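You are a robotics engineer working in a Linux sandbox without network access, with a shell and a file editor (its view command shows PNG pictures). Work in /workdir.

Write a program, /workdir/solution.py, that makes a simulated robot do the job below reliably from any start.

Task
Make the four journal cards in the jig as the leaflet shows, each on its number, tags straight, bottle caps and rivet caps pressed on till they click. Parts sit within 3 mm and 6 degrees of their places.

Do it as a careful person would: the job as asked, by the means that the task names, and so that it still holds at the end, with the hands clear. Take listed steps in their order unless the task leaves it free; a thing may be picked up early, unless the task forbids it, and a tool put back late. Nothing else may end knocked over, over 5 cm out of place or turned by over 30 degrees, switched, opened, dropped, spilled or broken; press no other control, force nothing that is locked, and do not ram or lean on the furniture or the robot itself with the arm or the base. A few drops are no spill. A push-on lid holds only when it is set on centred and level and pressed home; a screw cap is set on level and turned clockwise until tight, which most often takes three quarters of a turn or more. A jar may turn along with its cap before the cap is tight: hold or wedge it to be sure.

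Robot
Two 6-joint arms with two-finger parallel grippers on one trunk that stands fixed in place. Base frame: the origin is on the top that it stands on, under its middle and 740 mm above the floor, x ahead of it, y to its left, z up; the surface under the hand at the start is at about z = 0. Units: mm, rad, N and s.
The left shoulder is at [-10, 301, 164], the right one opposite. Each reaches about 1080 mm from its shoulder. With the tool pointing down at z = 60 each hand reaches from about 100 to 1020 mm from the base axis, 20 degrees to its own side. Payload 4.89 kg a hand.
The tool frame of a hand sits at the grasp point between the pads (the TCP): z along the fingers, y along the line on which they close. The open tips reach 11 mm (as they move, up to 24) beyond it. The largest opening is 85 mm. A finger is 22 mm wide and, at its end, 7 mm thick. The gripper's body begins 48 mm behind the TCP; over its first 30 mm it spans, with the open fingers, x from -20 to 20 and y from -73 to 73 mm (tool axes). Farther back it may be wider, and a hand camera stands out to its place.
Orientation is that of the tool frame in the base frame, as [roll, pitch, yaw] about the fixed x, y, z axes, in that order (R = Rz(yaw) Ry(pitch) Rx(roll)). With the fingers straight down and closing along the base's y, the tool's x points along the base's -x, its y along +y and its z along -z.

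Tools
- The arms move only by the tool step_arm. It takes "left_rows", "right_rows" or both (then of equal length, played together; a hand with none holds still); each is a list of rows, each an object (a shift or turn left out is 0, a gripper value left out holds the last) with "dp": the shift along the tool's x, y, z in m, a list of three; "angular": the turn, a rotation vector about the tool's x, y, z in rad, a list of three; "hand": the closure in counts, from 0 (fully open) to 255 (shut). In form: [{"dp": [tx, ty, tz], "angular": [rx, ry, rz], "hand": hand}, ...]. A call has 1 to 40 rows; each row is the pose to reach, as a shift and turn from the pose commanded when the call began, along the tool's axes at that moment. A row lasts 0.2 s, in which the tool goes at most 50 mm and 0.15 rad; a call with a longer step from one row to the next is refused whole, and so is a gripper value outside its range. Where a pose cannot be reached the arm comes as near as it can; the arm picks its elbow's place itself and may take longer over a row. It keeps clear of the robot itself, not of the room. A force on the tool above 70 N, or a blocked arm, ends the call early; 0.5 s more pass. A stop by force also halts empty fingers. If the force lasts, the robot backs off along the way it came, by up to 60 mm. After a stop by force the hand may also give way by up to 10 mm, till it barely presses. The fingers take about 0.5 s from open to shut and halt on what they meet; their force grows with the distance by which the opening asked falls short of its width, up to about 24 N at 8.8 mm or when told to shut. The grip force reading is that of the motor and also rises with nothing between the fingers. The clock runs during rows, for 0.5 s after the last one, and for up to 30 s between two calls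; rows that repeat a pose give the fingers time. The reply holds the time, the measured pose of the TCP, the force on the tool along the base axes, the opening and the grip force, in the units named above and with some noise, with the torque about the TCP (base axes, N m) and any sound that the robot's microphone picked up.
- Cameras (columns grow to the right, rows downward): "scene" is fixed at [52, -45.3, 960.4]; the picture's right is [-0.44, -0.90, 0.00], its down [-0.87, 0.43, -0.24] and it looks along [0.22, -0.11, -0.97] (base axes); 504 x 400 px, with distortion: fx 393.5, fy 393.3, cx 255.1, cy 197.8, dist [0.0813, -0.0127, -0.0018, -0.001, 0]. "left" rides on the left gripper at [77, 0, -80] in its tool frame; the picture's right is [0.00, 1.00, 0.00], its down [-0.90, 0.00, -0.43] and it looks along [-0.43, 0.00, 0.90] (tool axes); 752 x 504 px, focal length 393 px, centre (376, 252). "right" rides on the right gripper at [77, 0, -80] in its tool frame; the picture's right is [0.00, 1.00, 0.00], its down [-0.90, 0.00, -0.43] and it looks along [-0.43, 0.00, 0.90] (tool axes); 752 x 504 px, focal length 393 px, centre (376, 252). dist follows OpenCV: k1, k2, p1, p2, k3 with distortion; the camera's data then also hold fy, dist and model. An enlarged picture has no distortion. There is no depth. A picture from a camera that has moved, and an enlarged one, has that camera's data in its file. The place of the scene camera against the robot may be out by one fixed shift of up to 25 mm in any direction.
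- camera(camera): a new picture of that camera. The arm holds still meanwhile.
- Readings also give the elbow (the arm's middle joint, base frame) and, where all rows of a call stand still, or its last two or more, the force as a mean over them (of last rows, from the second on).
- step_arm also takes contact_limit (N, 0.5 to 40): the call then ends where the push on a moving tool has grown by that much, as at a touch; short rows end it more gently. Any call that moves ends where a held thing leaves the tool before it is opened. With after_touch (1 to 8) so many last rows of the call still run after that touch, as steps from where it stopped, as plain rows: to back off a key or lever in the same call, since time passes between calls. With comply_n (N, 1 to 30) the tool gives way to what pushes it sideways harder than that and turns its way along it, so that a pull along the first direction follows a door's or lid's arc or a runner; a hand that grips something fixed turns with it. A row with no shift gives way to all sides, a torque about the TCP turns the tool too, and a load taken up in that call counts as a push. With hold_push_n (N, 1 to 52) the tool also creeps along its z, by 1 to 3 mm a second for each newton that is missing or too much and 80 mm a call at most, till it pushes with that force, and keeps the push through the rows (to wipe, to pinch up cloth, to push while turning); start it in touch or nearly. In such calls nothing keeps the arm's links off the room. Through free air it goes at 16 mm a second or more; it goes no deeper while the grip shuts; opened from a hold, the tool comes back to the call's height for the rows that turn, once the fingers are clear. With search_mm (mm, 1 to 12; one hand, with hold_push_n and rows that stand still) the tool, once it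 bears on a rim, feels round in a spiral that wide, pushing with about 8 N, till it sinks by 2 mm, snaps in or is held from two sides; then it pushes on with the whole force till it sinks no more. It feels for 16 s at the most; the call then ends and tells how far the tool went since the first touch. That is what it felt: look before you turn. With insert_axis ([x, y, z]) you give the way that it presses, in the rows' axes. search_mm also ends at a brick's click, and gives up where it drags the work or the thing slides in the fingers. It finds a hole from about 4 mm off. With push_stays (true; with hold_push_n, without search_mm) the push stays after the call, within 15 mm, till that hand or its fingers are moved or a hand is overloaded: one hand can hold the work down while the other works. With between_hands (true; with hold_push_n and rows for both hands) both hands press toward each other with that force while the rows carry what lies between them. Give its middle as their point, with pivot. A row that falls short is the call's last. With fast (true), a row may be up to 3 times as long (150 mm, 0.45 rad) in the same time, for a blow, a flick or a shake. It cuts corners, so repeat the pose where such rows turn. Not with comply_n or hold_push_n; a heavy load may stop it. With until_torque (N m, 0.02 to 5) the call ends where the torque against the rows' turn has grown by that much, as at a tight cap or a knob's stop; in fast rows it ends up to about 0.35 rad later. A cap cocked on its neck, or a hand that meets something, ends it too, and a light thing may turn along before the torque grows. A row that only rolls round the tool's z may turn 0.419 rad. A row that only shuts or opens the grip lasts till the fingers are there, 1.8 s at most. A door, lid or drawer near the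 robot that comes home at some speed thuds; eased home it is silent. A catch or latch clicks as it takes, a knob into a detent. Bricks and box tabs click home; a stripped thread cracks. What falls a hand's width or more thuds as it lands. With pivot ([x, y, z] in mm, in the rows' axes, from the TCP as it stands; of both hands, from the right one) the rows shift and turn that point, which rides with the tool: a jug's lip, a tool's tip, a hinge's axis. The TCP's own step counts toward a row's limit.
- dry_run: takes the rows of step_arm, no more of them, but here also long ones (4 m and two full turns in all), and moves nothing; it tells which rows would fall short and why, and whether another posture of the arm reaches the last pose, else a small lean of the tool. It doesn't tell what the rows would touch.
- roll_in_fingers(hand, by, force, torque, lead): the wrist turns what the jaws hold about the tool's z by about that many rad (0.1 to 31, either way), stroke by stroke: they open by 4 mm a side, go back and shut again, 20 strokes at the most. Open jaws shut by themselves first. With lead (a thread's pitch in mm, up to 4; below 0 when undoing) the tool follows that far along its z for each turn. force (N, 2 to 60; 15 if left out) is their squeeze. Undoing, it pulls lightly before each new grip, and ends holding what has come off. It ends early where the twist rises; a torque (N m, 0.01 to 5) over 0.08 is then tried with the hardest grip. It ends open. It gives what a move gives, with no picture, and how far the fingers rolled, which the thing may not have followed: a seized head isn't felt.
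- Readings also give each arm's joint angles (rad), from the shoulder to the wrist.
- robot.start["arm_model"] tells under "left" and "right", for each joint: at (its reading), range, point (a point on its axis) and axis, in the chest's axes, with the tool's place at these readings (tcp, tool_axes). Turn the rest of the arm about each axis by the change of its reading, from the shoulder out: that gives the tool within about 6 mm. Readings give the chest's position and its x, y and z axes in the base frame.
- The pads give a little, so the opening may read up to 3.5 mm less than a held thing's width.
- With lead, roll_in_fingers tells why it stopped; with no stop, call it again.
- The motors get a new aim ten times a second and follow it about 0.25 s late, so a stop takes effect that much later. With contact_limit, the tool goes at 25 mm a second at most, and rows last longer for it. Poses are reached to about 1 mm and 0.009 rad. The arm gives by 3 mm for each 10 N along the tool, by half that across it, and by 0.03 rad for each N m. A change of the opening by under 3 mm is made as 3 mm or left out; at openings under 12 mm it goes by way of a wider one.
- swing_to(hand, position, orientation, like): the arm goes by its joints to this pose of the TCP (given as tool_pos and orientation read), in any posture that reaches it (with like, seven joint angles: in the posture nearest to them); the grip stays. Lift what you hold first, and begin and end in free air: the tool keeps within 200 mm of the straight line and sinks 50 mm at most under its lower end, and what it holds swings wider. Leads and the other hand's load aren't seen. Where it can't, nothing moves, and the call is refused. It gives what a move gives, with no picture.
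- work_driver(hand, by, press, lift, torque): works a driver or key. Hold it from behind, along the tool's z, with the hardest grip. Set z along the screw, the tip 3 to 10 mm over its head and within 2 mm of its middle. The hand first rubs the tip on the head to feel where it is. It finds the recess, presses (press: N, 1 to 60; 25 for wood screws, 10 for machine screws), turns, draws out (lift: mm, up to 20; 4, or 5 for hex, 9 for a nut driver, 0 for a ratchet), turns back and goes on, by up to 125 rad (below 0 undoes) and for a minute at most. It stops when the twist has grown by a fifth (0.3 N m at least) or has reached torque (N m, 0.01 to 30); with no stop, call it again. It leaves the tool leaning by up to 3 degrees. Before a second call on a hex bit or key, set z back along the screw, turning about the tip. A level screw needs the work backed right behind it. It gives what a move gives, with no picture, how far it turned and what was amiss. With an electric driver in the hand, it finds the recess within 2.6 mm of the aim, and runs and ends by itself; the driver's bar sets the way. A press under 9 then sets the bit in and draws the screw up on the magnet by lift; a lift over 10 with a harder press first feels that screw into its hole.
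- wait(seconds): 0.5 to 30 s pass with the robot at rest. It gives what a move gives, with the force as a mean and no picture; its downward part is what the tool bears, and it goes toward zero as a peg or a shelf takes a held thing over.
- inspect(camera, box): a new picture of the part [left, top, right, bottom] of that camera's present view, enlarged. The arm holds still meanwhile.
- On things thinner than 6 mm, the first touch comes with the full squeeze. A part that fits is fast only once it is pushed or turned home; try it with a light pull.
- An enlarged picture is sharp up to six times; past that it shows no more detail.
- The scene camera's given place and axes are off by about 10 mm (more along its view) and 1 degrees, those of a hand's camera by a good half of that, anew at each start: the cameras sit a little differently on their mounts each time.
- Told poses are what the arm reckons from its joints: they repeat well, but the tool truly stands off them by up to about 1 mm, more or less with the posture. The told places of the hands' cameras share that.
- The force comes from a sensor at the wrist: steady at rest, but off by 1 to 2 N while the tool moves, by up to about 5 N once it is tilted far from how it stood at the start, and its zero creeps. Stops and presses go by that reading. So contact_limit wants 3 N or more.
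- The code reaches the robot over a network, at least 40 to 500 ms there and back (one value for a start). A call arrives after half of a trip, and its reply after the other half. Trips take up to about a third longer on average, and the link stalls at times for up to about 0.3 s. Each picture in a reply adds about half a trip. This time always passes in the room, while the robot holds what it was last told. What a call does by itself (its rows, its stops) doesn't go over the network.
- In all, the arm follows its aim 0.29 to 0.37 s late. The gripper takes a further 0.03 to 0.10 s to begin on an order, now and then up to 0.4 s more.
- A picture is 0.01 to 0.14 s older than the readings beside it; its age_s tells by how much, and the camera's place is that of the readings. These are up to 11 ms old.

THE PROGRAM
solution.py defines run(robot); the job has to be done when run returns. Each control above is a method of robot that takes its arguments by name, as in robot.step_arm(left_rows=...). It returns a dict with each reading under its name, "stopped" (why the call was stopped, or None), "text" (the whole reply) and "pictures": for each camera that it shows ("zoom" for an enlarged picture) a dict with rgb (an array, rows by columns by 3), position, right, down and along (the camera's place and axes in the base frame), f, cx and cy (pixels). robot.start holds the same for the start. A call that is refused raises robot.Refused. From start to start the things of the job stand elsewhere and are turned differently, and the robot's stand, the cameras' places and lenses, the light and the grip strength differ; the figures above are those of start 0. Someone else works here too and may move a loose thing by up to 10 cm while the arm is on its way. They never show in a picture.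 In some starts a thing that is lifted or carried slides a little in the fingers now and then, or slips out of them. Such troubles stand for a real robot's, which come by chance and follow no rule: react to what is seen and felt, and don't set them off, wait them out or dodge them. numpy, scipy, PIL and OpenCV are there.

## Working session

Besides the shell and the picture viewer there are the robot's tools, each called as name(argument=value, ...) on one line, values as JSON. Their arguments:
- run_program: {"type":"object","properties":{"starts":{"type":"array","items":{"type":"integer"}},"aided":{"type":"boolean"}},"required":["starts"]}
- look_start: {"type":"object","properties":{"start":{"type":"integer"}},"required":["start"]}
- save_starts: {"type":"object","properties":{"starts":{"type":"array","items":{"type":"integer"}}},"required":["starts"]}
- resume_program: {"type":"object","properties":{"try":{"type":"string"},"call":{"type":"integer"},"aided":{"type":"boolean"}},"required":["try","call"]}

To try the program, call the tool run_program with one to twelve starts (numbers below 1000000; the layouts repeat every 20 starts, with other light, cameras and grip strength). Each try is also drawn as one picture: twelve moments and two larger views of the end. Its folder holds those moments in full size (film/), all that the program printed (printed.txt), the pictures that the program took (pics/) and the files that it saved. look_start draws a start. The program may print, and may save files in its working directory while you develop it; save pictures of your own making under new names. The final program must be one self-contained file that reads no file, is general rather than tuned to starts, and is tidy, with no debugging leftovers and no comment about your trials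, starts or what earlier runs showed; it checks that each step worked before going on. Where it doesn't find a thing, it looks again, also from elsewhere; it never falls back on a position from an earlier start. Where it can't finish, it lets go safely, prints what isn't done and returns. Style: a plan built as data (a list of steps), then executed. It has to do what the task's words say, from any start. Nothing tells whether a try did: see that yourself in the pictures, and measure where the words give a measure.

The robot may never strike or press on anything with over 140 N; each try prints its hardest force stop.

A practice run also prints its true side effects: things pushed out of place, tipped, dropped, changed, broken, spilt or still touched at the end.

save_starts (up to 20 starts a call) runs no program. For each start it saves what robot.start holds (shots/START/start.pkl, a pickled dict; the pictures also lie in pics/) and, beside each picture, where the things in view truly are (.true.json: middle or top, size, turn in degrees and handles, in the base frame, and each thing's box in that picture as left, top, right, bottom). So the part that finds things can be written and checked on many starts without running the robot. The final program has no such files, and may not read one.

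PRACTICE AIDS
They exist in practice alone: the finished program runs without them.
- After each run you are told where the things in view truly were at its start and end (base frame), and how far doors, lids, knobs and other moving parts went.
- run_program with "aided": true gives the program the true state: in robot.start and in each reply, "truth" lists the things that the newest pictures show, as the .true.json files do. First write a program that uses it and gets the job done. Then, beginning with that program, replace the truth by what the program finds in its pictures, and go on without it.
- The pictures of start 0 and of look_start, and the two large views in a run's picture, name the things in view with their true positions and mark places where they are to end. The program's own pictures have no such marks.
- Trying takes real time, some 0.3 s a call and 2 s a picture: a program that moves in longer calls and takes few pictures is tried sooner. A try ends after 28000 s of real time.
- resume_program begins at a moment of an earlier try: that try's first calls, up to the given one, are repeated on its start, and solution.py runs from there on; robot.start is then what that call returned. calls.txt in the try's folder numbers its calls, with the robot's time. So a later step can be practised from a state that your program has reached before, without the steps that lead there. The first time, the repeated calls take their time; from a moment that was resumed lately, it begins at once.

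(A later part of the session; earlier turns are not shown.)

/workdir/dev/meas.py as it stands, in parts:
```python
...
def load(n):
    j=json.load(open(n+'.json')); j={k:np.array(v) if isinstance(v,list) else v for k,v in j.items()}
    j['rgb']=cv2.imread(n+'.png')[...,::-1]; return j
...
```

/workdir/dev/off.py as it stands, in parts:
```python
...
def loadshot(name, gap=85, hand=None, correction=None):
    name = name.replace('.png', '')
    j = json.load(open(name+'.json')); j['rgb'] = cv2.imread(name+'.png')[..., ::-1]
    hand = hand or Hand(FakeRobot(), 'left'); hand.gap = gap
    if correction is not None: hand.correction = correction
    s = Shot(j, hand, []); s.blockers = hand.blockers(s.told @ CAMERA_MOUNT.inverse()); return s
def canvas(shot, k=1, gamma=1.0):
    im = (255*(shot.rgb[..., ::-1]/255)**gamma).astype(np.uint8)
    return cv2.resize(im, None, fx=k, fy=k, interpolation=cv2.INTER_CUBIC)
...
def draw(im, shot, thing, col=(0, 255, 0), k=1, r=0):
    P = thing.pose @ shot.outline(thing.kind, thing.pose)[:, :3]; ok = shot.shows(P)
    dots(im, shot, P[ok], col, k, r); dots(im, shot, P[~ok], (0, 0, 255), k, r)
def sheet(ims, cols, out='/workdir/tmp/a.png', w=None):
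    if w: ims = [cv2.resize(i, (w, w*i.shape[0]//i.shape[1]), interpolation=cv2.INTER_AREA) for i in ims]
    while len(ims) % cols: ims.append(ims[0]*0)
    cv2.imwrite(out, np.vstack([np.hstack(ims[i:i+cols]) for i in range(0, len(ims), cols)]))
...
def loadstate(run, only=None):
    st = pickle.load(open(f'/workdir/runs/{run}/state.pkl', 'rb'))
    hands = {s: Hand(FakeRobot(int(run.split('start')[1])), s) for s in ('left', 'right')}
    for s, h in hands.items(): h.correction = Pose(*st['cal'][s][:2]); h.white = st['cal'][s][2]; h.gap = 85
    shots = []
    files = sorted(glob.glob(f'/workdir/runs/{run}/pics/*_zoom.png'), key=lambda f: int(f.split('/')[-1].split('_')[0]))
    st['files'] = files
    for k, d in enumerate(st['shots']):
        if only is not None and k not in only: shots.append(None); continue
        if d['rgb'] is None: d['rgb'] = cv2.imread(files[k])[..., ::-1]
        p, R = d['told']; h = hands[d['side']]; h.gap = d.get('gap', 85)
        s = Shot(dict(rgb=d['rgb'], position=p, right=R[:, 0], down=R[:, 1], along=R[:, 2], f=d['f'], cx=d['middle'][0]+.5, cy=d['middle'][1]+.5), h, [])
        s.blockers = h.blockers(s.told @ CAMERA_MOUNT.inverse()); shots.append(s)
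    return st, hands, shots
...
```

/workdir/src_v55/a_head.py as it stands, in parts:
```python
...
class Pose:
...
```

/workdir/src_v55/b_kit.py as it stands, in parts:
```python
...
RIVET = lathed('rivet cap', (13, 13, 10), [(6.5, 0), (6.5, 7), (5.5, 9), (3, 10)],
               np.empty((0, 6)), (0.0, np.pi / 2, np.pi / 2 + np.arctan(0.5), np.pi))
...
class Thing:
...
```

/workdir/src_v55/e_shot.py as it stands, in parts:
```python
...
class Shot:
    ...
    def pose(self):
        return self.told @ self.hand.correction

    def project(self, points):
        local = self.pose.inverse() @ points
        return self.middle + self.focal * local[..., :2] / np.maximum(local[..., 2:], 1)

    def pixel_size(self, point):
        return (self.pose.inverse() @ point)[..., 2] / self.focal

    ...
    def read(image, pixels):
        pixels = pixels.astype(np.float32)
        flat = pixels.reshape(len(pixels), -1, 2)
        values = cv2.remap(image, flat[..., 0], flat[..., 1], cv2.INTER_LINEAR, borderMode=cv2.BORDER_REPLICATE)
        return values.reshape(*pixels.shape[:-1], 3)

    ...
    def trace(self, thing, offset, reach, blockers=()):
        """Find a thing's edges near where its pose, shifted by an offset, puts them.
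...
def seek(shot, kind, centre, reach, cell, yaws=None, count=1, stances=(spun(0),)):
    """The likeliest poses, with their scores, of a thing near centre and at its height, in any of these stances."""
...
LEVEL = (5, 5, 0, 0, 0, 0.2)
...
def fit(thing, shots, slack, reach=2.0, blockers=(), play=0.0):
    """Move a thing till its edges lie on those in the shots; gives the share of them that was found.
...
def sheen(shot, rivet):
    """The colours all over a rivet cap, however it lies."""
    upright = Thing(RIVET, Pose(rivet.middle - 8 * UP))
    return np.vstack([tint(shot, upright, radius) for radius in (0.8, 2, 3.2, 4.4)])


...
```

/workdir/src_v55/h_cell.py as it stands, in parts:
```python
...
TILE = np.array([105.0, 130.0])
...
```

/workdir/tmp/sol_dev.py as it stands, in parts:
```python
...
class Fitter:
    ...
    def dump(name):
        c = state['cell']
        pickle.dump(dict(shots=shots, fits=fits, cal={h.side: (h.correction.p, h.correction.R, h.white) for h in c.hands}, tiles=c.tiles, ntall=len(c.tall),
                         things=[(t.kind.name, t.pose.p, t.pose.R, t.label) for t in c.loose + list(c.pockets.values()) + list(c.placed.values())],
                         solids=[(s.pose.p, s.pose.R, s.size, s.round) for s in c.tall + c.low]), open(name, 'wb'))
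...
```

```bash
cd /workdir && cat src/i_work.py; cat src/hh_plan.py
```

```text
# ---------------------------------------------------------------- the steps

RELEASE = 7.0
NUDGES = [(0.8, 0), (-0.8, 0), (0, 0.8), (0, -0.8)]
PRESS_FORCES = (20, 28, 36)
DRAG_PUSH = 4.5
EDGE_GIVE = 2.8         # by how much later than their ends the sides of the pads bear on something
ROUNDS, TURNS = 8, 3    # tries at a step in one turn, and the turns that it gets


@dataclass
class Step:
    """Put a part on the card with this number, or a card into its pocket."""
    kind: Kind
    number: int
    place: Pose             # in the frame of the card or pocket
    after: Kind = None      # what has to be on that card already
    label: object = None
    review: bool = False    # whether it has been done before, and is only made good if need be

    def __str__(self):
        return f'card {self.number}' if self.kind is CARD else f'{self.kind.name} on card {self.number}'

    @property
    def key(self):
        return self.kind, self.number


def card_step(number, review=False):
    return Step(CARD, number, Pose.flat(0, 0, POCKET.height), label=number, review=review)


class Fitter:
    """Carries out steps in a surveyed cell."""

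    def __init__(self, cell):
        self.cell, self.planner = cell, Planner(cell)
        self.last_seen = {}

    def base(self, step):
        return self.cell.pockets[step.number] if step.kind is CARD else self.cell.placed[CARD, step.number]

    def seat(self, step):
        return self.base(step).pose @ step.place

    def execute(self, plan):
        """Do the steps in their order; gives for each None or the reason why it is not done.

        A step that fails gets another turn after the others of its kind, whose parts may have been in the way.
        """
        faults = {}
        for _, steps in itertools.groupby(plan, key=lambda step: step.kind):
            for _ in range(TURNS):
                outcomes = [(step, self.perform(step)) for step in steps]
                faults.update((str(step), fault) for step, fault in outcomes)
                steps = [step for step, fault in outcomes if fault and not isinstance(fault, Missing)]
        return faults

    def perform(self, step):
        """Do a step, trying again after mishaps; gives None or the reason why it is not done."""
        placed, review, reason = self.cell.placed, step.review, 'it could not be brought into a good hold'
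        finish = {CAP: self.press, RIVET: self.press, TAG: self.straighten}.get(step.kind, lambda step: None)
        for _ in range(ROUNDS):
            for kind in (CARD, step.after) if step.after else ():
                if (kind, step.number) not in placed:
                    return f'the {kind.name} under it is missing'
            try:
                if step.key not in placed:
                    self.advance(step)
                elif review:
                    self.confirm(step)
                if step.key in placed:
                    return finish(step)
            except Missing as trouble:
                return trouble
            except SETBACKS as trouble:
                reason = trouble
                print(f'Mishap: {step} ({reason}).')
                at_card = step.after and np.hypot(*(self.cell.active.pose.p - self.seat(step).p)[:2]) < 50
                self.free_hand(step)
                if at_card:
                    self.perform(card_step(step.number, review=True))
        return reason

    def advance(self, step):
        """Bring a part for a step to its seat or, failing that, to where it can be taken better."""
        part = self.find(step)
        grasp = self.approach(step, part)
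        if self.seated(step, part):
            self.cell.loose.remove(part)
            self.cell.placed[step.key] = part
        elif grasp.haul is not None:
            self.drag(part, grasp)
        else:
            self.take(part, grasp)
            if grasp.goal is None:
                self.lay_down(grasp.hand, step)
            else:
                self.put(grasp.hand, step, grasp.goal)

    def free_hand(self, step):
        """After a mishap: lay a held part down, note where a dropped one fell, and lift the fingers."""
        hand = self.cell.active
        for _ in range(3):
            with suppress(*SETBACKS):
                if hand.load:
                    hand.check_grip()
                    self.lay_down(hand, step)
        if hand.load:
            part = self.let_go(hand)
            self.last_seen[part.kind, part.label] = part.pose.p
        with suppress(Trouble):
            hand.rise()

    # ---- taking

    def find(self, step):
        """The nearest part for a step; one that has gone astray is looked for first."""
        seat, sort = self.seat(step).p, (step.kind, step.label)
        matches = [part for part in self.cell.loose if (part.kind, part.label) == sort]
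        if not matches or sort in self.last_seen:
            stray = self.cell.search(*sort, self.last_seen.pop(sort, seat), everywhere=not matches)
            matches = [stray] if stray else matches
        if not matches:
            raise Missing(f'the {step.kind.name} cannot be found')
        return min(matches, key=lambda part: (part.put_off, np.linalg.norm(part.pose.p - seat)))

    def lose(self, part):
        self.cell.loose = [other for other in self.cell.loose if other is not part]
        self.last_seen[part.kind, part.label] = part.pose.p
        raise Trouble(f'the {part} is not where it was')

    def approach(self, step, part):
        """Hover over a part, ready to take it, and see exactly how it lies; gives the grasp."""
        cell = self.cell
        if part.rough and not cell.examine(part):
            self.lose(part)
        for _ in range(3):
            if self.seated(step, part):
                return None
            before, grasp = part.pose, self.planner.choose(part, self.seat(step))
            self.planner.tried.append(part.pose @ grasp.hold.tool)
            shots = cell.view_twice(grasp.hand, part, self.planner.tried[-1], grasp.hold.opening)
            if not cell.locate(part, shots) or part.label != step.label:
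                self.lose(part)
            if np.dot(part.pose.apart(before), [1, 30]) < 4:
                return grasp
            self.planner.tried.pop()
        raise Trouble(f'the {part} looks different each time')

    def pinch(self, hand, part, hold):
        """Come down over a part with open fingers and close them on it."""
        way, tool = HANDLING[part.kind], part.pose @ hold.tool
        above = tool.shifted(3 * UP)
        hand.settle(above.shifted(-(part.kind.height + 3) * tool.R[:, 2]))
        if hand.feel([above, tool.shifted(-4 * UP) if hold.grounded else tool], 4):
            if hand.pose.p[2] - tool.p[2] > 2.2:
                self.planner.bumped.append(tool)
                raise Trouble(f'the fingers met something on their way to the {part}')
            hand.play([hand.aim.shifted((tip_reach(hold.width) - tip_reach(hold.opening) - 0.4) * UP)] * 2)
        if hold.after != hold.before:       # the pads bear near their ends, so they have to meet the part gently
            hand.grip(hold.width + 1)
        hand.grip(hold.width - way.squeeze)
        if not -3 < hand.gap - hold.width < 2:
            hand.grip(hold.opening)
            self.planner.bumped.append(tool)
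            raise Trouble(f'the fingers did not close squarely on the {part}')

    def take(self, part, grasp):
        hand = grasp.hand
        self.pinch(hand, part, grasp.hold)
        self.cell.loose.remove(part)
        hand.load, hand.hold = part, replace(grasp.hold, tool=part.pose.inverse() @ hand.pose)
        hand.rise()

    def drag(self, part, grasp):
        """Press lightly on a part with the shut fingertips and slide it along."""
        hand, tool = grasp.hand, part.pose @ grasp.hold.tool
        part.rough, slope = True, PAD_WIDTH / 2 * np.sin(part.pose.tilt)
        self.planner.hauls.append((part.middle, grasp.haul))
        hand.settle(tool.shifted((4 + slope) * UP))
        idle, tool = hand.force[2], tool.shifted(-EDGE_GIVE * np.sin(tool.tilt) * UP)
        if not hand.feel([tool.shifted(-(7 + slope) * UP)], 4) or abs(hand.pose.p[2] - tool.p[2]) > 2.5 + slope:
            raise Trouble(f'the fingertips did not come down on the {part}')
        start, count = hand.pose.p, round(np.linalg.norm(grasp.haul) / 6)
        for _ in range(count):
            pressed = hand.aim.shifted(np.clip((hand.force[2] - idle - DRAG_PUSH) / STIFFNESS, -2.5, 2.5) * UP)
            ahead = pressed.shifted(grasp.haul / count)
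            if hand.play([pressed, pressed, *line(pressed, ahead, 4), ahead, ahead], contact_limit=12):
                break
        part.pose = part.pose.shifted(at_height(hand.pose.p - start, 0))
        hand.rise()

    # ---- putting

    def gauge(self, hand, shot):
        """Measure how the part sits in the fingers; gives how far over its seat the fingertips will stop it."""
        part, way, expected = hand.load, HANDLING[hand.load.kind], hand.carried
        starts, trials = [(0, LEVEL, 0), (0, TILTED, 0.09), (0, LOOSE, 0.18)], []
        if part.kind is RIVET:
            starts = [(shift, LEVEL, abs(shift) / 200) for shift in (0, 3, -3, 6, -6)]
        for shift, slack, doubt in starts:
            part.pose = expected.shifted(at_height(shift * hand.pose.R[:, 0], 0))
            trials.append((fit(part, [shot], slack, 5 if slack is LOOSE else 2.5) - doubt, part.pose))
        share, part.pose = max(trials, key=lambda trial: trial[0])
        if share > 0.35:
            hand.hold.tool = part.pose.inverse() @ hand.pose
        slid = np.linalg.norm((hand.pose.R.T @ (part.pose.p - expected.p))[::2])
        stop = tips_below(hand.pose, hand.hold.width, part.pose.p[2]) - way.room
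        if share < 0.35 or part.pose.tilt > 10 * DEG or stop > way.lead - 0.7 or part.kind is RIVET and slid > 2:
            raise Trouble(f'the {part} sits askew in the fingers')
        return stop

    def lower(self, hand, tool, lead, end):
        """Come straight down to a height over a pose, or till something is felt; gives the height reached."""
        hand.settle(tool.shifted((lead + 3) * UP))
        hand.feel([tool.shifted(end * UP)], 4.5, 0.8)
        return hand.pose.p[2] - tool.p[2]

    def let_go(self, hand):
        part, hand.load = hand.load, None
        part.pose = hand.carried
        hand.grip(hand.hold.width + RELEASE)
        return part

    def lay_down(self, hand, step):
        """Set the held part down on a free spot, to be taken afresh."""
        tool = self.planner.landing(hand, self.seat(step))
        self.cell.travel(hand, hovering(tool))
        if self.lower(hand, tool, 12, -6) > 10:
            self.planner.blocked.append(tool.p)
            raise Trouble(f'there is no room to lay the {hand.load} down')
        part = self.let_go(hand)
        part.rough, part.put_off = True, -1
        self.cell.loose.append(part)
        hand.rise()

    def put(self, hand, step, goal):
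        """Set the held part on its seat; a cap is let go just above where it would begin to click."""
        cell, way, base, earlier = self.cell, HANDLING[step.kind], self.base(step), self.seat(step)
        shots = cell.view_twice(hand, base, earlier @ goal @ hand.hold.tool)
        if not cell.pin_down(base, shots) and base.kind is CARD:
            raise Trouble(f'the {base} cannot be made out')
        shot = shots[-1]
        for offset in [(0, 0), (earlier.p - self.seat(step).p)[:2], *NUDGES]:
            engaged = max(way.engaged, self.gauge(hand, shot) + 0.5)
            held = hand.carried
            hold = hand.hold.tool if step.kind is CARD else Pose.flat(*held.p, held.yaw).inverse() @ hand.pose
            tool = (self.seat(step) @ goal @ hold).shifted([*offset, 0])
            hand.heard = ''
            if self.lower(hand, tool, way.lead, way.loose + 0.6 if way.loose else -1.5) < engaged:
                break
            hand.rise()
            shot = hand.shoot(frame(hand.load, hand.carried))
        else:
            raise Trouble(f'the {hand.load} does not go down into its place')
        part = cell.placed[step.key] = self.let_go(hand)
        part.pose = (self.seat(step) @ goal).shifted(way.loose * UP)
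        if not self.glance(hand, step):
            self.confirm(step)

    # ---- checking and finishing

    def seated(self, step, part, within=4.0):
        """Whether a part sits on its seat; a tag on its post may still have to be turned straight."""
        off = self.seat(step).inverse() @ part.pose
        pin, rim = np.array([TAG_HOLE * (part.kind is TAG), 0, 0]), part.kind.rims[..., :3]
        raised = (off @ rim - rim)[..., 2] - HANDLING[part.kind].loose / 2
        return (np.hypot(*(off @ pin - pin)[:2]) < within and np.abs(raised).max() < 2.6
                and abs(off.yaw) < {CARD: 4, TAG: 30}.get(part.kind, 360) * DEG and off.tilt < 8 * DEG)

    def glance(self, hand, step):
        """Lift the fingers off a part; tells whether it plainly sits on its seat."""
        part = self.cell.placed[step.key]
        hand.rise()
        share = fit(part, [hand.shoot(frame(part))], LEVEL, 2, self.cell.cover(part))
        return share > 0.55 and self.seated(step, part, 1.8)

    def confirm(self, step):
        """Look at a placed part from two sides; if it is off its seat, it counts as loose again."""
        cell, part = self.cell, self.cell.placed[step.key]
        found = cell.examine(part)
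        if found and self.seated(step, part):
            return
        del cell.placed[step.key]
        if not found:
            self.lose(part)
        cell.loose.append(part)
        part.put_off = -1
        raise Trouble(f'the {part} did not settle in its place')

    def straighten(self, step):
        """Turn a tag about its post till it lies straight; gives None once it does."""
        cell, part = self.cell, self.cell.placed[step.key]
        post = Pose.flat(TAG_HOLE, 0, 0)
        for tolerance in (3, 3.5, 4, 5):
            skew = wrap(self.seat(step).yaw - part.pose.yaw)
            if abs(skew) < tolerance * DEG:
                return None
            grasp = self.planner.best(part, [Place(self.seat(step))], np.inf, True)
            if grasp.hand is None:
                break
            hand = grasp.hand
            cell.travel(hand, hovering(part.pose @ grasp.hold.tool), grasp.hold.opening)
            self.pinch(hand, part, grasp.hold)
            swing = part.pose @ post @ spun(skew) @ (part.pose @ post).inverse()
            hand.play(line(hand.aim, swing @ hand.aim, 1) + [swing @ hand.aim] * 2)
            hand.grip(grasp.hold.width + RELEASE)
            part.pose = swing @ part.pose
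            if not self.glance(hand, step):
                self.confirm(step)
        return 'it is not straight'

    def press(self, step):
        """Press a cap home with the shut fingertips; gives None once it has clicked."""
        cell, part = self.cell, self.cell.placed[step.key]
        clicked = 'snap' in cell.active.heard
< truncated lines 320-380 >
...; None if it is laid down on the way
    picking: float = np.inf     # the share of the cost that comes of getting at the part
    haul: np.ndarray = None     # if it is not lifted: the way along which the shut fingertips drag it


class Planner:
    """Finds the ways in which the arms can get at the parts."""

    def __init__(self, cell):
        self.cell = cell
        self.bases = np.array([hand.arm.base for hand in cell.hands]), 170      # balls in which no part is left
        self.tried = []         # tool poses from which parts have been taken
        self.bumped = []        # tool poses in which the fingers could not come down or close
        self.blocked = []       # spots where there was no room to lay a part down
        self.hauls = []         # where parts have been dragged from, and which way
        self.dice = np.random.default_rng(0)

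    @staticmethod
    def fingering(hold, tools, obstacles):
        """The cost of closing the fingers on a part in each of these poses; infinite where they do not fit."""
        balls = np.vstack([hand_balls(gap)[1] for gap in (hold.opening, hold.width)])
        distances = obstacles.distance(np.vstack([tool @ balls[:, :3] for tool in tools]))
        room = (distances.reshape(len(tools), -1) - balls[:, 3]).min(axis=1)
        if hold.grounded:
            return np.where(room > -1, 6 * (room > 2.5), np.inf)
        return np.where(room > 0.5, 3 * np.maximum(0, 1.8 - room), np.inf)

    def wariness(self, tool):
        """The cost of a pose that is like those tried before, or like those in which the fingers met something."""
        repeats = sum(np.dot(tool.apart(other), [1, 30]) < 12 for other in self.tried)
        bumps = sum(tool.apart(other)[0] < 15 and abs(tool.R[:, 1] @ other.R[:, 1]) > 0.9 for other in self.bumped)
        return 1.5 * repeats + 3 * bumps

    def strain(self, hand, tools, gaps, without, needed=1):
        """The cost of working in each of these poses; infinite where the arm or the fingers lack the room needed."""
        obstacles = self.cell.obstacles(hand, self.cell.near(tools[0].p, 260, without))
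        room = np.full((2, len(tools)), np.inf)
        for gap, lift, share in [(gap, 2, 0) for gap in gaps] + [(gaps[0], LIFT, share) for share in (0, 0.35, 0.9)]:
            open_yet = np.flatnonzero((room[0] > needed) & (room[1] > -4))
            if len(open_yet):
                poses = [tools[k].shifted(lift * UP + share * (hovering(tools[k]).p - tools[k].p)) for k in open_yet]
                room[:, open_yet] = np.minimum(room[:, open_yet], hand.clearance(poses, gap, obstacles))
        fingers, rest = room
        cost = 3 * np.maximum(0, 2 - fingers) + np.maximum(0, 24 - rest) / 8 + 2 * np.maximum(0, -rest)
        return np.where((fingers > needed) & (rest > -4), cost + (hand is not self.cell.active) / 2, np.inf)

    def onward(self, part, place, tilt):
        """For each spin, the cost of getting at a part that lies tilted at a place, so as to tip it toward upright."""
        if tilt not in place.onward:
            holds = [hold for hold in HOLDS[part.kind]
                     if hold.before == tilt > hold.after and hold.grounded != bool(place.room)]
            poses = [place.pose @ spin @ part.kind.stance(tilt) for spin in HANDLING[part.kind].spins]
            costs = np.min([self.strain(hand, [pose @ hold.tool for pose in poses], (hold.opening,), part)
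                            for hold in holds[:4] for hand in self.cell.hands if hand.aligned], axis=0)
            place.onward[tilt] = np.minimum(costs.min() if tilt == np.pi else costs, 15)
        return place.onward[tilt]

    def setting(self, hand, part, hold, place):
        """The tool poses that set a held part down at a place, one for each spin, and their costs."""
        down = part.kind.stance(hold.after) @ spun(-hold.spin) @ hold.tool
        lift = max(place.loose, tips_below(down, hold.width, -place.room))
        tools = [place.pose @ spin @ down.shifted(lift * UP) for spin in HANDLING[part.kind].spins]
        if lift > place.drop or place.room and 0 < hold.after < np.pi:
            return tools, np.full(len(tools), np.inf)
        costs = place.cost + self.strain(hand, tools, (hold.width + RELEASE,), part)
        return tools, costs + (self.onward(part, place, hold.after) if hold.after >= np.pi / 2 else 0)

    def best(self, part, places, limit, direct):
        """The cheapest grasp, under a limit, that gets a part to one of these places."""
        way, best = HANDLING[part.kind], Grasp(limit)
        spins, weight = way.spins, 2 if direct else 1
        resting = min(part.kind.restings, key=lambda tilt: abs(tilt - part.pose.tilt))
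        obstacles = Obstacles(self.cell.near(part.pose.p, 110, part))
        for hold in HOLDS[part.kind]:
            if weight * hold.cost + min(place.cost for place in places) >= best.cost:
                break
            if hold.before != resting or direct and resting:
                continue
            picks = [part.pose @ spin @ hold.tool for spin in spins]
            closing = weight * hold.cost + self.fingering(hold, picks, obstacles)
            if closing.min() >= best.cost:
                continue
            closing += [self.wariness(tool) for tool in picks]
            for hand in (hand for hand in self.cell.hands if hand.aligned):
                picking = closing + self.strain(hand, picks, (hold.opening, hold.width), part)
                for place in places:
                    if picking.min() + place.cost >= best.cost:
                        break
                    puts, putting = self.setting(hand, part, hold, place)
                    first, last = (np.nan_to_num([hand.arm.joints(tool)[5] for tool in tools])
                                   for tools in (picks, puts))
                    costs = ((picking + 0.1 * np.abs(first - hand.angles[5]))[:, None] + putting
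                             + 0.1 * np.abs(first[:, None] - last) - way.loyalty * np.eye(len(spins)))
                    i, j = np.unravel_index(costs.argmin(), costs.shape)
                    if costs[i, j] < best.cost:
                        chosen = replace(hold, tool=spins[i] @ hold.tool, spin=hold.spin + spins[i].yaw)
                        goal = spins[j] @ spins[i].inverse() if direct else None
                        best = Grasp(costs[i, j], hand, chosen, goal, picking[i])
        return best

    def direct(self, part, seat, limit):
        way = HANDLING[part.kind]
        return self.best(part, [Place(seat, 0, way.room, way.loose, way.engaged - 1.2)], limit, True)

    def spots(self, part, seat):
        """Free places from which a part could go on to its seat, the best first."""
        cell, kind = self.cell, part.kind
        spots = [Place(pose @ spun(angle), room=7) for other, pose in cell.stands if other is kind
                 for angle in ((0,) if kind.round else (0, np.pi))]
        grid = [Pose.flat(x, seat.p[1] + y, 0, -np.pi / 2) for x in range(150, 490, 20) for y in range(-240, 300, 30)]
        others = Obstacles([*cell.tall, *cell.solids(part)[1:]], self.bases)
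        room = others.distance(np.array([pose.p + 4 * UP for pose in grid])) - kind.radius
        for pose in sorted(itertools.compress(grid, room > 22), key=lambda pose: np.linalg.norm(pose.p - seat.p)):
            if all(np.linalg.norm(pose.p - spot.pose.p) > 90 for spot in spots if not spot.room):
                spots.append(Place(pose))
        taken = [(thing.pose.p, min(thing.kind.radius, 25)) for thing in cell.loose if thing is not part]
        taken += [(point, 0) for point in self.blocked]
        spots = [spot for spot in spots if all(np.hypot(*(spot.pose.p - point)[:2]) > radius + min(kind.radius, 25) + 5
                                               for point, radius in taken)]
        for spot in spots:
            spot.cost = self.direct(Thing(kind, spot.pose), seat, 6 if kind is RIVET else 30).cost
        return sorted(spots, key=lambda spot: spot.cost)

    def outlets(self, part):
        """The ways along which a part can slide to where it lies flat and is easy to get at, with their costs."""
        cell, rim = self.cell, part.pose @ part.kind.rims[[0, -1], ::2, :3].reshape(-1, 3)
        foot = at_height(part.middle, rim[:, 2].min())
        solids = cell.near(foot, 200, part)
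        below = [solid for solid in solids if solid.pose.p[2] + solid.size[2] < foot[2] + 2] or [TABLE]
        floor, others = Obstacles(below), Obstacles([*cell.tall, *(s for s in solids if s not in below)], self.bases)
        headings = np.arange(8) * np.pi / 4 if part.kind.round else part.pose.yaw + np.array([0, np.pi])
        axes = [pointing(heading, lean * DEG) for heading in headings for lean in (0, 12, 24)]
        needed, outlets = np.minimum(2, others.distance(rim) - 0.7), []
        for direction in (turn(angle * DEG)[:, 0] for angle in range(0, 360, 15)):
            repeats = sum(np.linalg.norm(start - foot) < 15 and way @ direction > 0.7 * np.linalg.norm(way)
                          for start, way in self.hauls)
            for length in (20, 40, 60, 80, 100, 120):
                if any((others.distance(rim + (length - back) * direction) < needed).any() for back in range(0, 20, 4)):
                    break
                way = length * direction
                shadow = (rim + way) * [1, 1, 0] + foot[2] * UP
                overhang = floor.distance(shadow) > 2
                free = others.distance(shadow + UP).min()
                askew = overhang.any() != overhang.all() or free < 3
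                tips = foot + way + 3 * UP
                tools = [Pose(tips - tip_reach(0) * R[:, 2] + PAD_WIDTH / 2 * abs(R[2, 0]) * UP, R) for R in axes]
                gaps = HANDLING[part.kind].width + 8,
                cost = min(self.strain(hand, tools, gaps, part).min() for hand in cell.hands if hand.aligned)
                cost = min(cost, 12) + length / 40 + max(0, 20 - free) / 3
                outlets.append((cost + 6 * askew + 4 * overhang.any() + 6 * repeats, way))
        return sorted(outlets, key=lambda outlet: outlet[0])[:12]

    def touches(self, hand, part, ways):
        """Steep poses that put the lowest edge of the shut fingertips on a part and have room along these ways."""
        highest = (part.pose @ part.kind.rims[..., :3])[..., 2].max()
        top = at_height(part.middle, min(highest, part.middle[2] + part.kind.height / 2 / abs(np.cos(part.pose.tilt))))
        tips = np.array(list(itertools.product((-11, 11), (-PAD_THICKNESS, PAD_THICKNESS), [tip_reach(0)])))
        obstacles = self.cell.obstacles(hand, self.cell.near(top, 260, part) + solids_of(part)[1:])
        angles = self.dice.uniform([-np.pi, 0, -np.pi], [np.pi, LEANS[-1], np.pi], (1200, 3))
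        for spread in (0.2, 0.1, 0.05, 0.0):
            tools = []
            angles[:, 1] = np.clip(angles[:, 1], 0, LEANS[-1])
            for heading, lean, roll in angles:
                axes = pointing(heading, lean) @ turn(roll)
                weights = np.exp(-tips @ axes[2] / 1.5)
                tools.append(Pose(top - axes @ np.average(tips, axis=0, weights=weights), axes))
            fingers, rest = np.min([hand.clearance([tool.shifted(way + 2 * UP) for tool in tools], 0, obstacles)
                                    for way in ways], axis=0)
            order = np.argsort(5 * angles[:, 1] - np.minimum(np.minimum(8 * fingers, rest), 25))[:30]
            angles = np.repeat(angles[order], 10, axis=0) + self.dice.normal(0, spread, (300, 3))
        return [tools[k] for k in order]

    def haul(self, part):
        """The grasp in which the shut fingertips press on a part in a nook and drag it out.

        Each time that the part could not be got at, the fingers may go further into the margin round other things.
        """
        best, outlets, needed = Grasp(np.inf), self.outlets(part), 1 - 1.5 * np.clip(part.put_off, 0, 3)
        for hand in (hand for hand in self.cell.hands if hand.aligned and outlets):
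            touches = [tool for shares in ((0,), (0, 0.5, 1))
                       for tool in self.touches(hand, part, np.outer(shares, outlets[0][1]))]
            for cost, way in outlets:
                tools = [tool.shifted(-1.5 * way / np.linalg.norm(way)) for tool in touches]
                stages = ([tool.shifted(share * way) for tool in tools] for share in (0, 0.3, 0.6, 1))
                costs = cost + np.max([self.strain(hand, stage, (0,), part, needed) for stage in stages], axis=0)
                if costs.min() < best.cost:
                    hold = Hold(part.pose.inverse() @ tools[costs.argmin()], part.pose.tilt, part.pose.tilt, False, 0)
                    best = Grasp(costs.min(), hand, hold, haul=way)
        return best

    def choose(self, part, seat):
        """The grasp that takes a part to its seat or, if that is awkward, to a spot on the way."""
        way = HANDLING[part.kind]
        grasp = self.direct(part, seat, way.detour + 6)
        if grasp.hand is None:
            spots = self.spots(part, seat)
            relay = self.best(part, spots, np.inf, False) if spots else Grasp(np.inf)
            awkwardness = relay.picking - TILT_COST * part.pose.tilt
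            if awkwardness > way.awkward:
                haul = self.haul(part)
                relay = haul if haul.cost + way.awkward / 2 < awkwardness else relay
            grasp = self.direct(part, seat, relay.cost + way.detour) if relay.haul is None else relay
            grasp = grasp if grasp.hand else relay
        if grasp.hand is None:
            part.rough, part.put_off = True, part.put_off + 1
            raise Trouble(f'neither hand can get at the {part}')
        return grasp

    def landing(self, hand, seat):
        """The tool pose in which the held part is best laid down."""
        options = [option for spot in self.spots(hand.load, seat)
                   for option in zip(*self.setting(hand, hand.load, hand.hold, spot)) if np.isfinite(option[1])]
        if not options:
            raise Trouble(f'there is no free spot for the {hand.load}')
        return min(options, key=lambda option: option[1] + 0.3 * hand.effort(option[0]))[0]

    def presser(self, part, seat):
        """The hand and the pose in which its shut fingertips rest on a cap that is home."""
        options = []
        for hand, lean in itertools.product(self.cell.hands, (0, 6, -6, 12, -12)):
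            axes = [pointing(heading * DEG, lean * DEG) for heading in range(0, 360, 15)]
            tools = [Pose(seat @ [0, 0, part.kind.height] - tip_reach(0) * R[:, 2], R) for R in axes]
            options += [(cost + abs(lean) + 0.3 * hand.effort(tool), hand, tool)
                        for cost, tool in zip(self.strain(hand, tools, (0,), part), tools) if np.isfinite(cost)]
        if not options:
            raise Trouble(f'neither hand can press the {part}')
        return min(options, key=lambda option: option[0])[1:]
```

```bash
cd /workdir && cat > tmp/m342b.py <<'EOF'
exec(open('/workdir/dev/off.py').read())
run='/workdir/runs/056_start342/pics/'
ims=[]
for name in ('059','630','666','624'):
    s=loadshot(run+name+'_zoom')
    s.hand.white=np.array([200,175,140.])
    (pose,score),=seek(s,RIVET,np.array([592,-400,0.]),12,1.0,count=1)
    (p2,_),=seek(s,RIVET,pose.p,4,0.7,[0],stances=[Pose(np.zeros(3),pose.R)])
    t=Thing(RIVET,p2,rough=True)
    share=fit(t,[s],LEVEL,2)
    px=s.pixel_size(t.top)
    P,A,gap,cl=s.trace(t,0,max(0.4,px))
    print(name,px,share,len(gap),s.rgb.shape); print(np.round(cl,1)); print(np.round(gap,1))
    u,v=s.project(t.middle).astype(int)
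    k=12; im=canvas(s,k); im2=im.copy(); draw(im2,s,t,k=k,r=2)
    f=lambda im: np.pad(im,((300,300),(300,300),(0,0)))[v*k+300-220:v*k+300+220,u*k+300-220:u*k+300+220]
    ims+=[f(im),f(im2)]
    print(s.rgb[v,u-15 if u>20 else u+15])
sheet(ims,4)
EOF
python tmp/m342b.py
```

```text
059 0.6067689203193803 0.41229304671287537 48 (504, 752, 3)
[1.  1.  1.  1.  1.  1.  1.  1.  1.  1.  1.  0.9 0.9 0.9 0.9 0.9 0.9 0.9 0.9 1.  0.9 1.  1.  0.9 0.9 1.  1.  1.  1.  1.  1.  1.  1.  1.  1.  1.  1.  0.9 1.  0.9 0.9 0.9 0.9 0.9 0.9 0.9 1.  1. ]
[-0.1 -0.2 -0.3 -0.5 -0.6 -0.5 -0.4 -0.5 -0.6 -0.7 -0.9  0.5 -1.1 -1.  -1.   0.9 -1.1 -1.  -0.8 -0.7 -0.8 -0.8 -0.8 -0.8 -0.6 -0.4 -0.4 -0.5 -0.5 -0.4 -0.4 -1.1  0.  -0.   0.  -0.1 -0.   0.   0.2
  0.2 -0.1 -0.4 -0.5 -0.3  0.  -0.   0.1  0. ]
[62. 39. 18.]
630 0.7219523534399861 0.29769182205200195 48 (504, 752, 3)
[1.  1.  1.  0.9 1.  1.  1.  1.  1.  1.  1.  1.  1.  1.  1.  1.  1.  1.  1.  1.  1.  0.9 0.9 0.9 0.9 0.9 0.9 1.  0.9 0.9 0.9 0.9 0.9 0.9 0.9 0.9 0.9 0.9 0.9 1.  1.  1.  1.  1.  1.  1.  1.  1. ]
[ 0.   0.1  0.2 -0.1 -0.1 -0.2 -1.5 -1.5 -1.5 -1.4 -1.4 -1.4 -1.5 -1.5 -1.4 -1.3 -1.2 -1.1 -0.9 -1.  -1.2 -1.4 -1.3 -1.3 -1.3 -1.3 -1.3 -1.3 -1.3 -1.3 -1.2 -1.2 -1.2 -0.1  0.   0.4 -1.2 -1.2 -1.1
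 -1.  -0.9 -0.6 -0.2 -0.1 -0.   0.   0.  -0. ]
[62. 38. 17.]
666 0.7227424989405243 0.18135976791381836 48 (504, 752, 3)
[1.  1.  1.  1.  1.  1.  1.  1.  1.  1.  1.  1.  1.  1.  1.  1.  1.  1.  1.  1.  1.  1.  1.  1.  1.  1.  1.  1.  1.  1.  0.9 0.9 0.9 1.  0.9 0.9 0.9 0.9 0.9 1.  1.  1.  1.  1.  1.  1.  0.9 1. ]
[-1.  -0.9 -1.  -1.  -1.1 -1.2 -1.2 -1.3 -1.4 -1.4 -1.5 -1.4 -1.4 -1.4 -1.4 -1.4 -1.3 -1.  -0.2 -0.   0.1  0.2  0.2 -0.1 -0.6 -0.7 -0.8 -0.7 -0.6 -0.8 -0.9 -1.1 -0.1  0.1  0.  -1.2 -1.  -1.  -1.2
 -1.2 -1.3 -1.3 -1.3 -1.3 -1.2 -1.2  0.5 -1.2]
[59. 37. 16.]
624 0.5676083589207266 0.6702024936676025 37 (504, 752, 3)
[1.  1.  1.  1.  0.9 0.9 0.9 0.9 0.9 1.  1.  0.9 0.9 0.9 0.9 0.9 0.9 1.  0.9 0.9 0.9 0.9 0.9 0.9 1.  1.  1.  1.  1.  1.  1.  1.  1.  1.  1.  1.  1. ]
[ 0.   0.   0.   0.  -0.2 -0.2 -0.1 -0.5 -0.6 -1.3 -1.2 -0.2 -0.1 -0.8 -0.8 -0.9 -0.9 -0.1 -0.5 -0.3 -0.3 -0.6 -0.9  0.1  0.  -0.1 -0.2 -0.1 -0.1 -0.  -0.  -0.   0.   0.   0.   0.  -0. ]
[57. 29.  4.]
```

View /workdir/tmp/a.png

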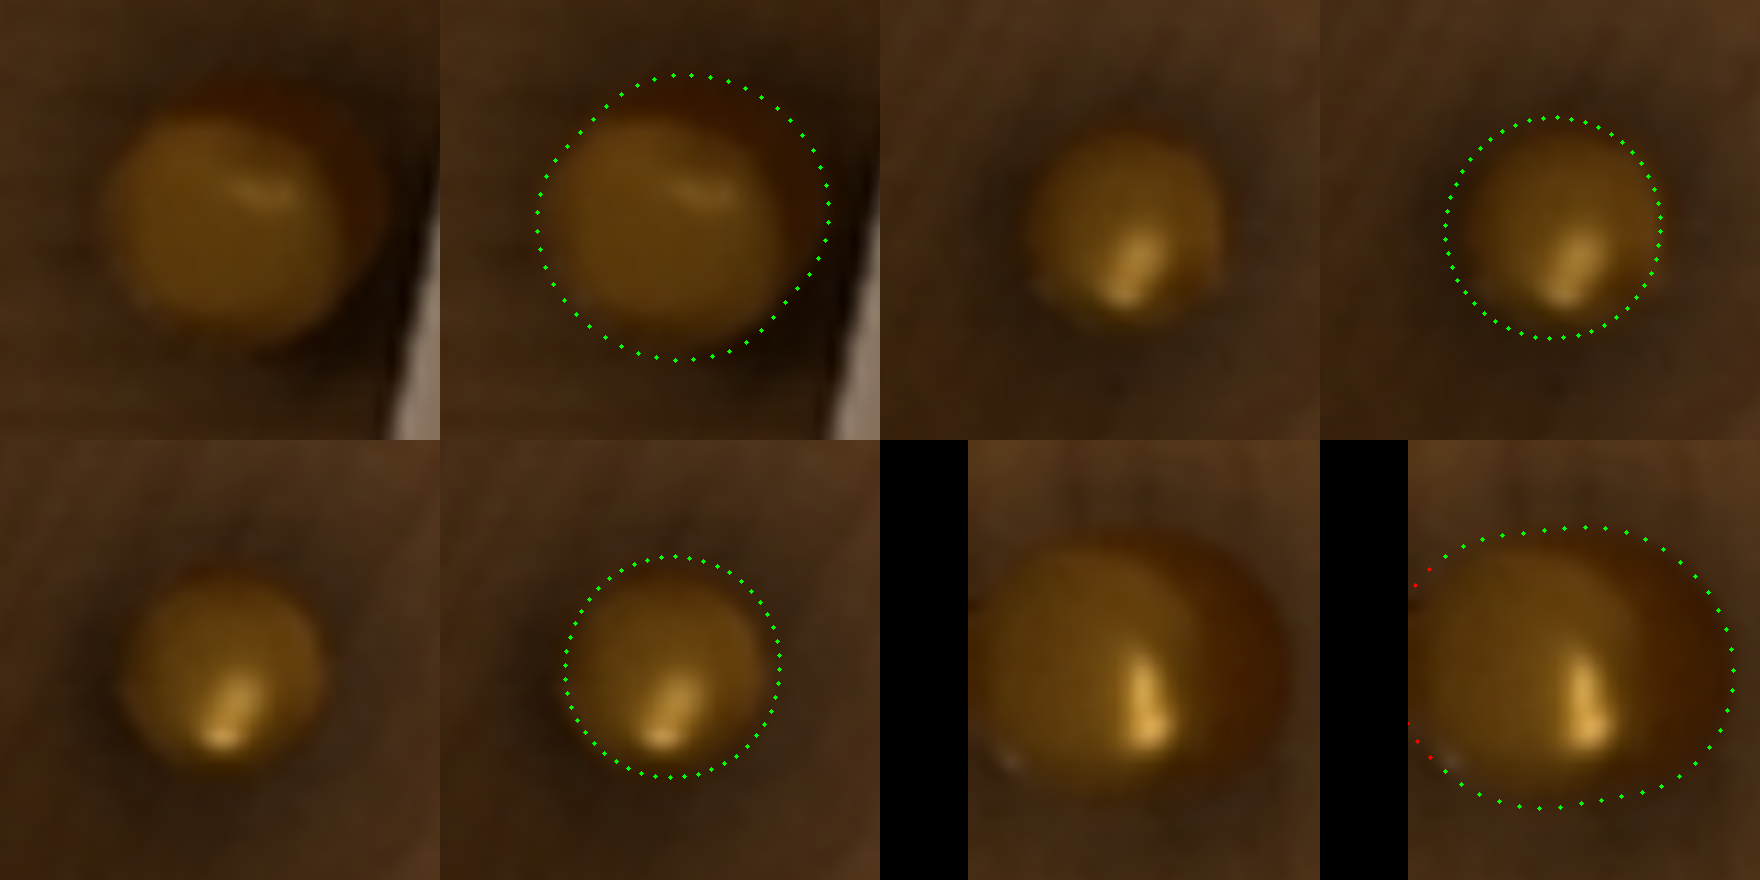

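```bash
cd /workdir && nproc && ls runs | sed 's/_.*//' | uniq -c | tail -20 | tr '\n' ' '; cat > tmp/fp.py <<'EOF'
exec(open('/workdir/dev/off.py').read())
import os
from multiprocessing import Pool
cv2.setNumThreads(1)
def job(run):
    try:
        files = sorted(glob.glob(f'{run}/pics/*_zoom.png'), key=lambda f: int(f.split('/')[-1].split('_')[0]))
        if len(files) < 30: return []
        im = cv2.imread(files[3])[..., ::-1].reshape(-1, 3).astype(float)
        pale = im[(im[:, 2] > 0.55*im[:, 0]) & (im[:, 2] < 1.25*im[:, 0]) & (im[:,1]>0.78*im[:,0])]
        white = np.median(pale[pale.sum(1) > np.percentile(pale.sum(1), 60)], axis=0)
        out = []
        for k, f in enumerate(files):
            j = json.load(open(f[:-3]+'json'))
            p, a = np.array(j['position']), np.array(j['along'])
            dist = p[2]/-a[2]
            if k < 14 or dist < 370: continue
            s = loadshot(f); s.hand.white = white
            c = p + a*dist
            for pose, score in seek(s, RIVET, c, TILE+25, 1.0, count=8):
                if score <= 0.28: continue
                (p2, _), = seek(s, RIVET, pose.p, 4, 0.7, [0], stances=[Pose(np.zeros(3), pose.R)])
                t = Thing(RIVET, p2, rough=True)
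                share = fit(t, [s], LEVEL, 2); light = sheen(s, t)[:, 1]
                r, g, b = sheen(s, t).T
                gold = np.mean(g-b > 0.37*r)
                if gold <= 0.5: continue
                u, v = s.project(t.middle); h = 14/s.pixel_size(t.middle)
                crop = cv2.resize(cv2.getRectSubPix(s.rgb[..., ::-1].astype(np.uint8), (int(2*h), int(2*h)), (float(u), float(v))), (90, 90))
                out.append((os.path.basename(run), k, t.pose.p, score, share, light.max()/np.percentile(light, 15), gold, crop))
        return out
    except Exception as e:
        print(run, repr(e)); return []
runs = sorted(sum((glob.glob(f'/workdir/runs/{b}_start*') for b in sys.argv[1:]), []))
with Pool(os.cpu_count()) as P: res = sum(P.map(job, runs), [])
pickle.dump(res, open('/workdir/tmp/fp.pkl', 'wb')); print(len(runs), len(res))
EOF
time OMP_NUM_THREADS=1 OPENBLAS_NUM_THREADS=1 python tmp/fp.py 040 041 042 043 044 055 056
```

```text
2
     12 037      12 038      12 039      12 040      12 041      12 042       1 043      12 044       1 045       1 046       1 047       1 048       1 049       1 050       1 051       1 052       1 053       1 054      12 055      12 056 73 963
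real	1m1.673s
user	1m45.439s
sys	0m2.430s
```

```bash
cd /workdir && cat > tmp/fp2.py <<'EOF'
import pickle, numpy as np, cv2
res = pickle.load(open('/workdir/tmp/fp.pkl','rb'))
rej = [r for r in res if r[4] <= (0.62 if r[5] < 1.45 else 0.45)]
acc = [r for r in res if r[4] > (0.62 if r[5] < 1.45 else 0.45)]
print(len(acc), len(rej), np.percentile([r[3] for r in acc],[1,5,25,50,75]))
rej.sort(key=lambda r: -r[3])
ims=[]
for r in rej[:128]:
    im = np.pad(r[7], ((26,0),(0,2),(0,0)))
    cv2.putText(im,'%.2f %.2f %.1f'%r[3:6],(0,10),0,0.36,(0,255,255),1); cv2.putText(im,r[0][1:3]+'/'+r[0][9:]+' %.2f'%r[6],(0,22),0,0.36,(255,255,255),1)
    ims.append(im)
while len(ims)%16: ims.append(ims[0]*0)
cv2.imwrite('/workdir/tmp/a.png', np.vstack([np.hstack(ims[i:i+16]) for i in range(0,len(ims),16)]))
EOF
python tmp/fp2.py
```

```text
569 394 [0.42812274 0.48385315 0.58126187 0.65606362 0.74363536]
```

View /workdir/tmp/a.png

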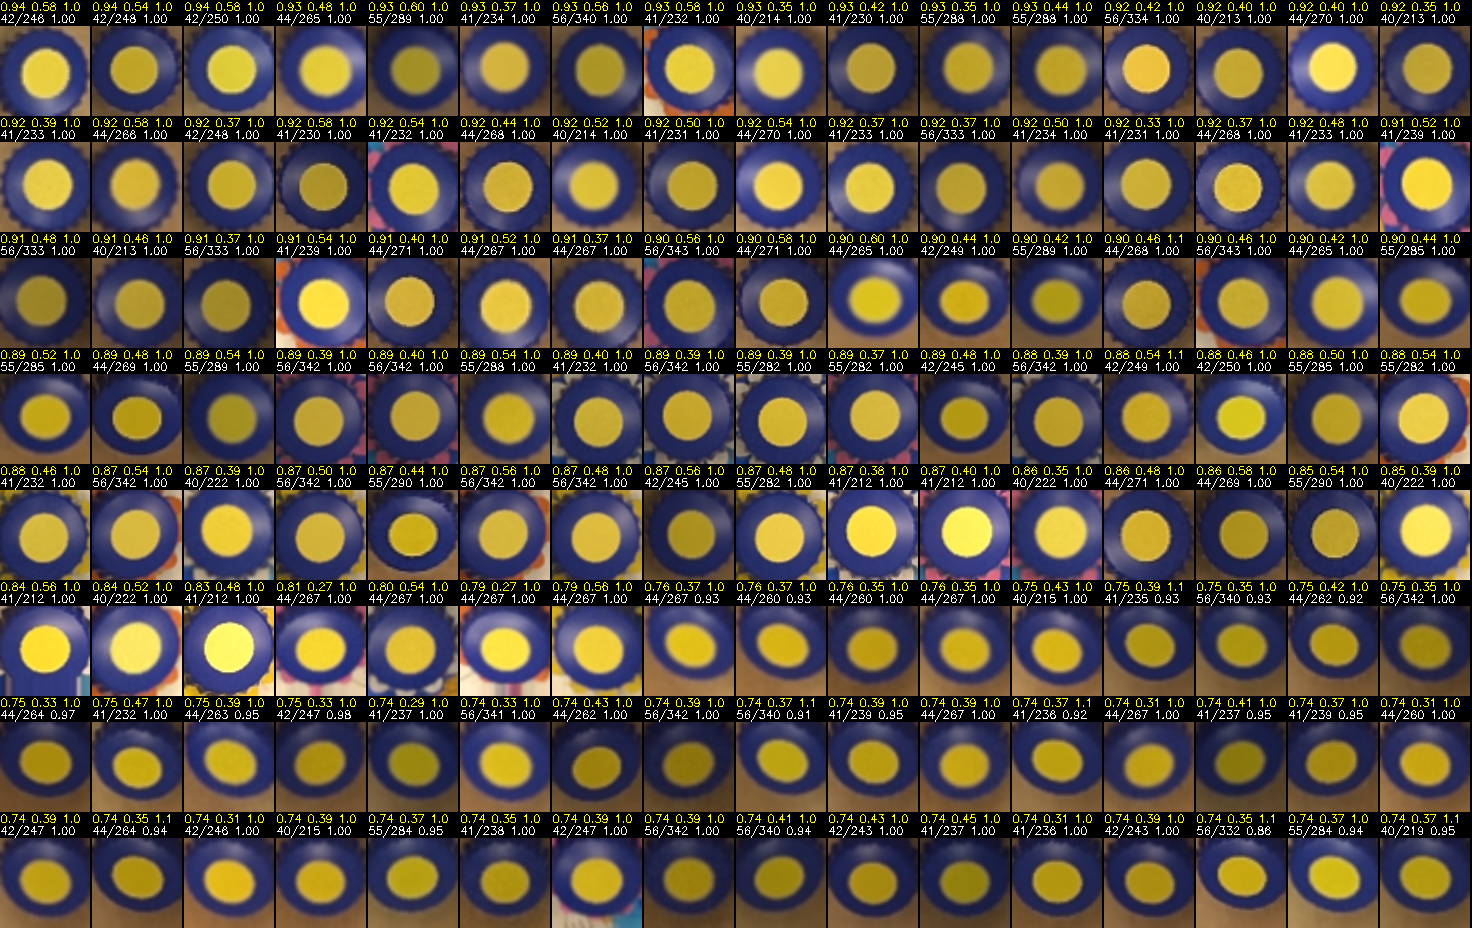

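```bash
cd /workdir && sed -i 's/^rej.sort/rej=[r for r in rej if r[5]>1.12]; print(len(rej))\nrej.sort/' tmp/fp2.py && python tmp/fp2.py
```

```text
569 394 [0.42812274 0.48385315 0.58126187 0.65606362 0.74363536]
96
```

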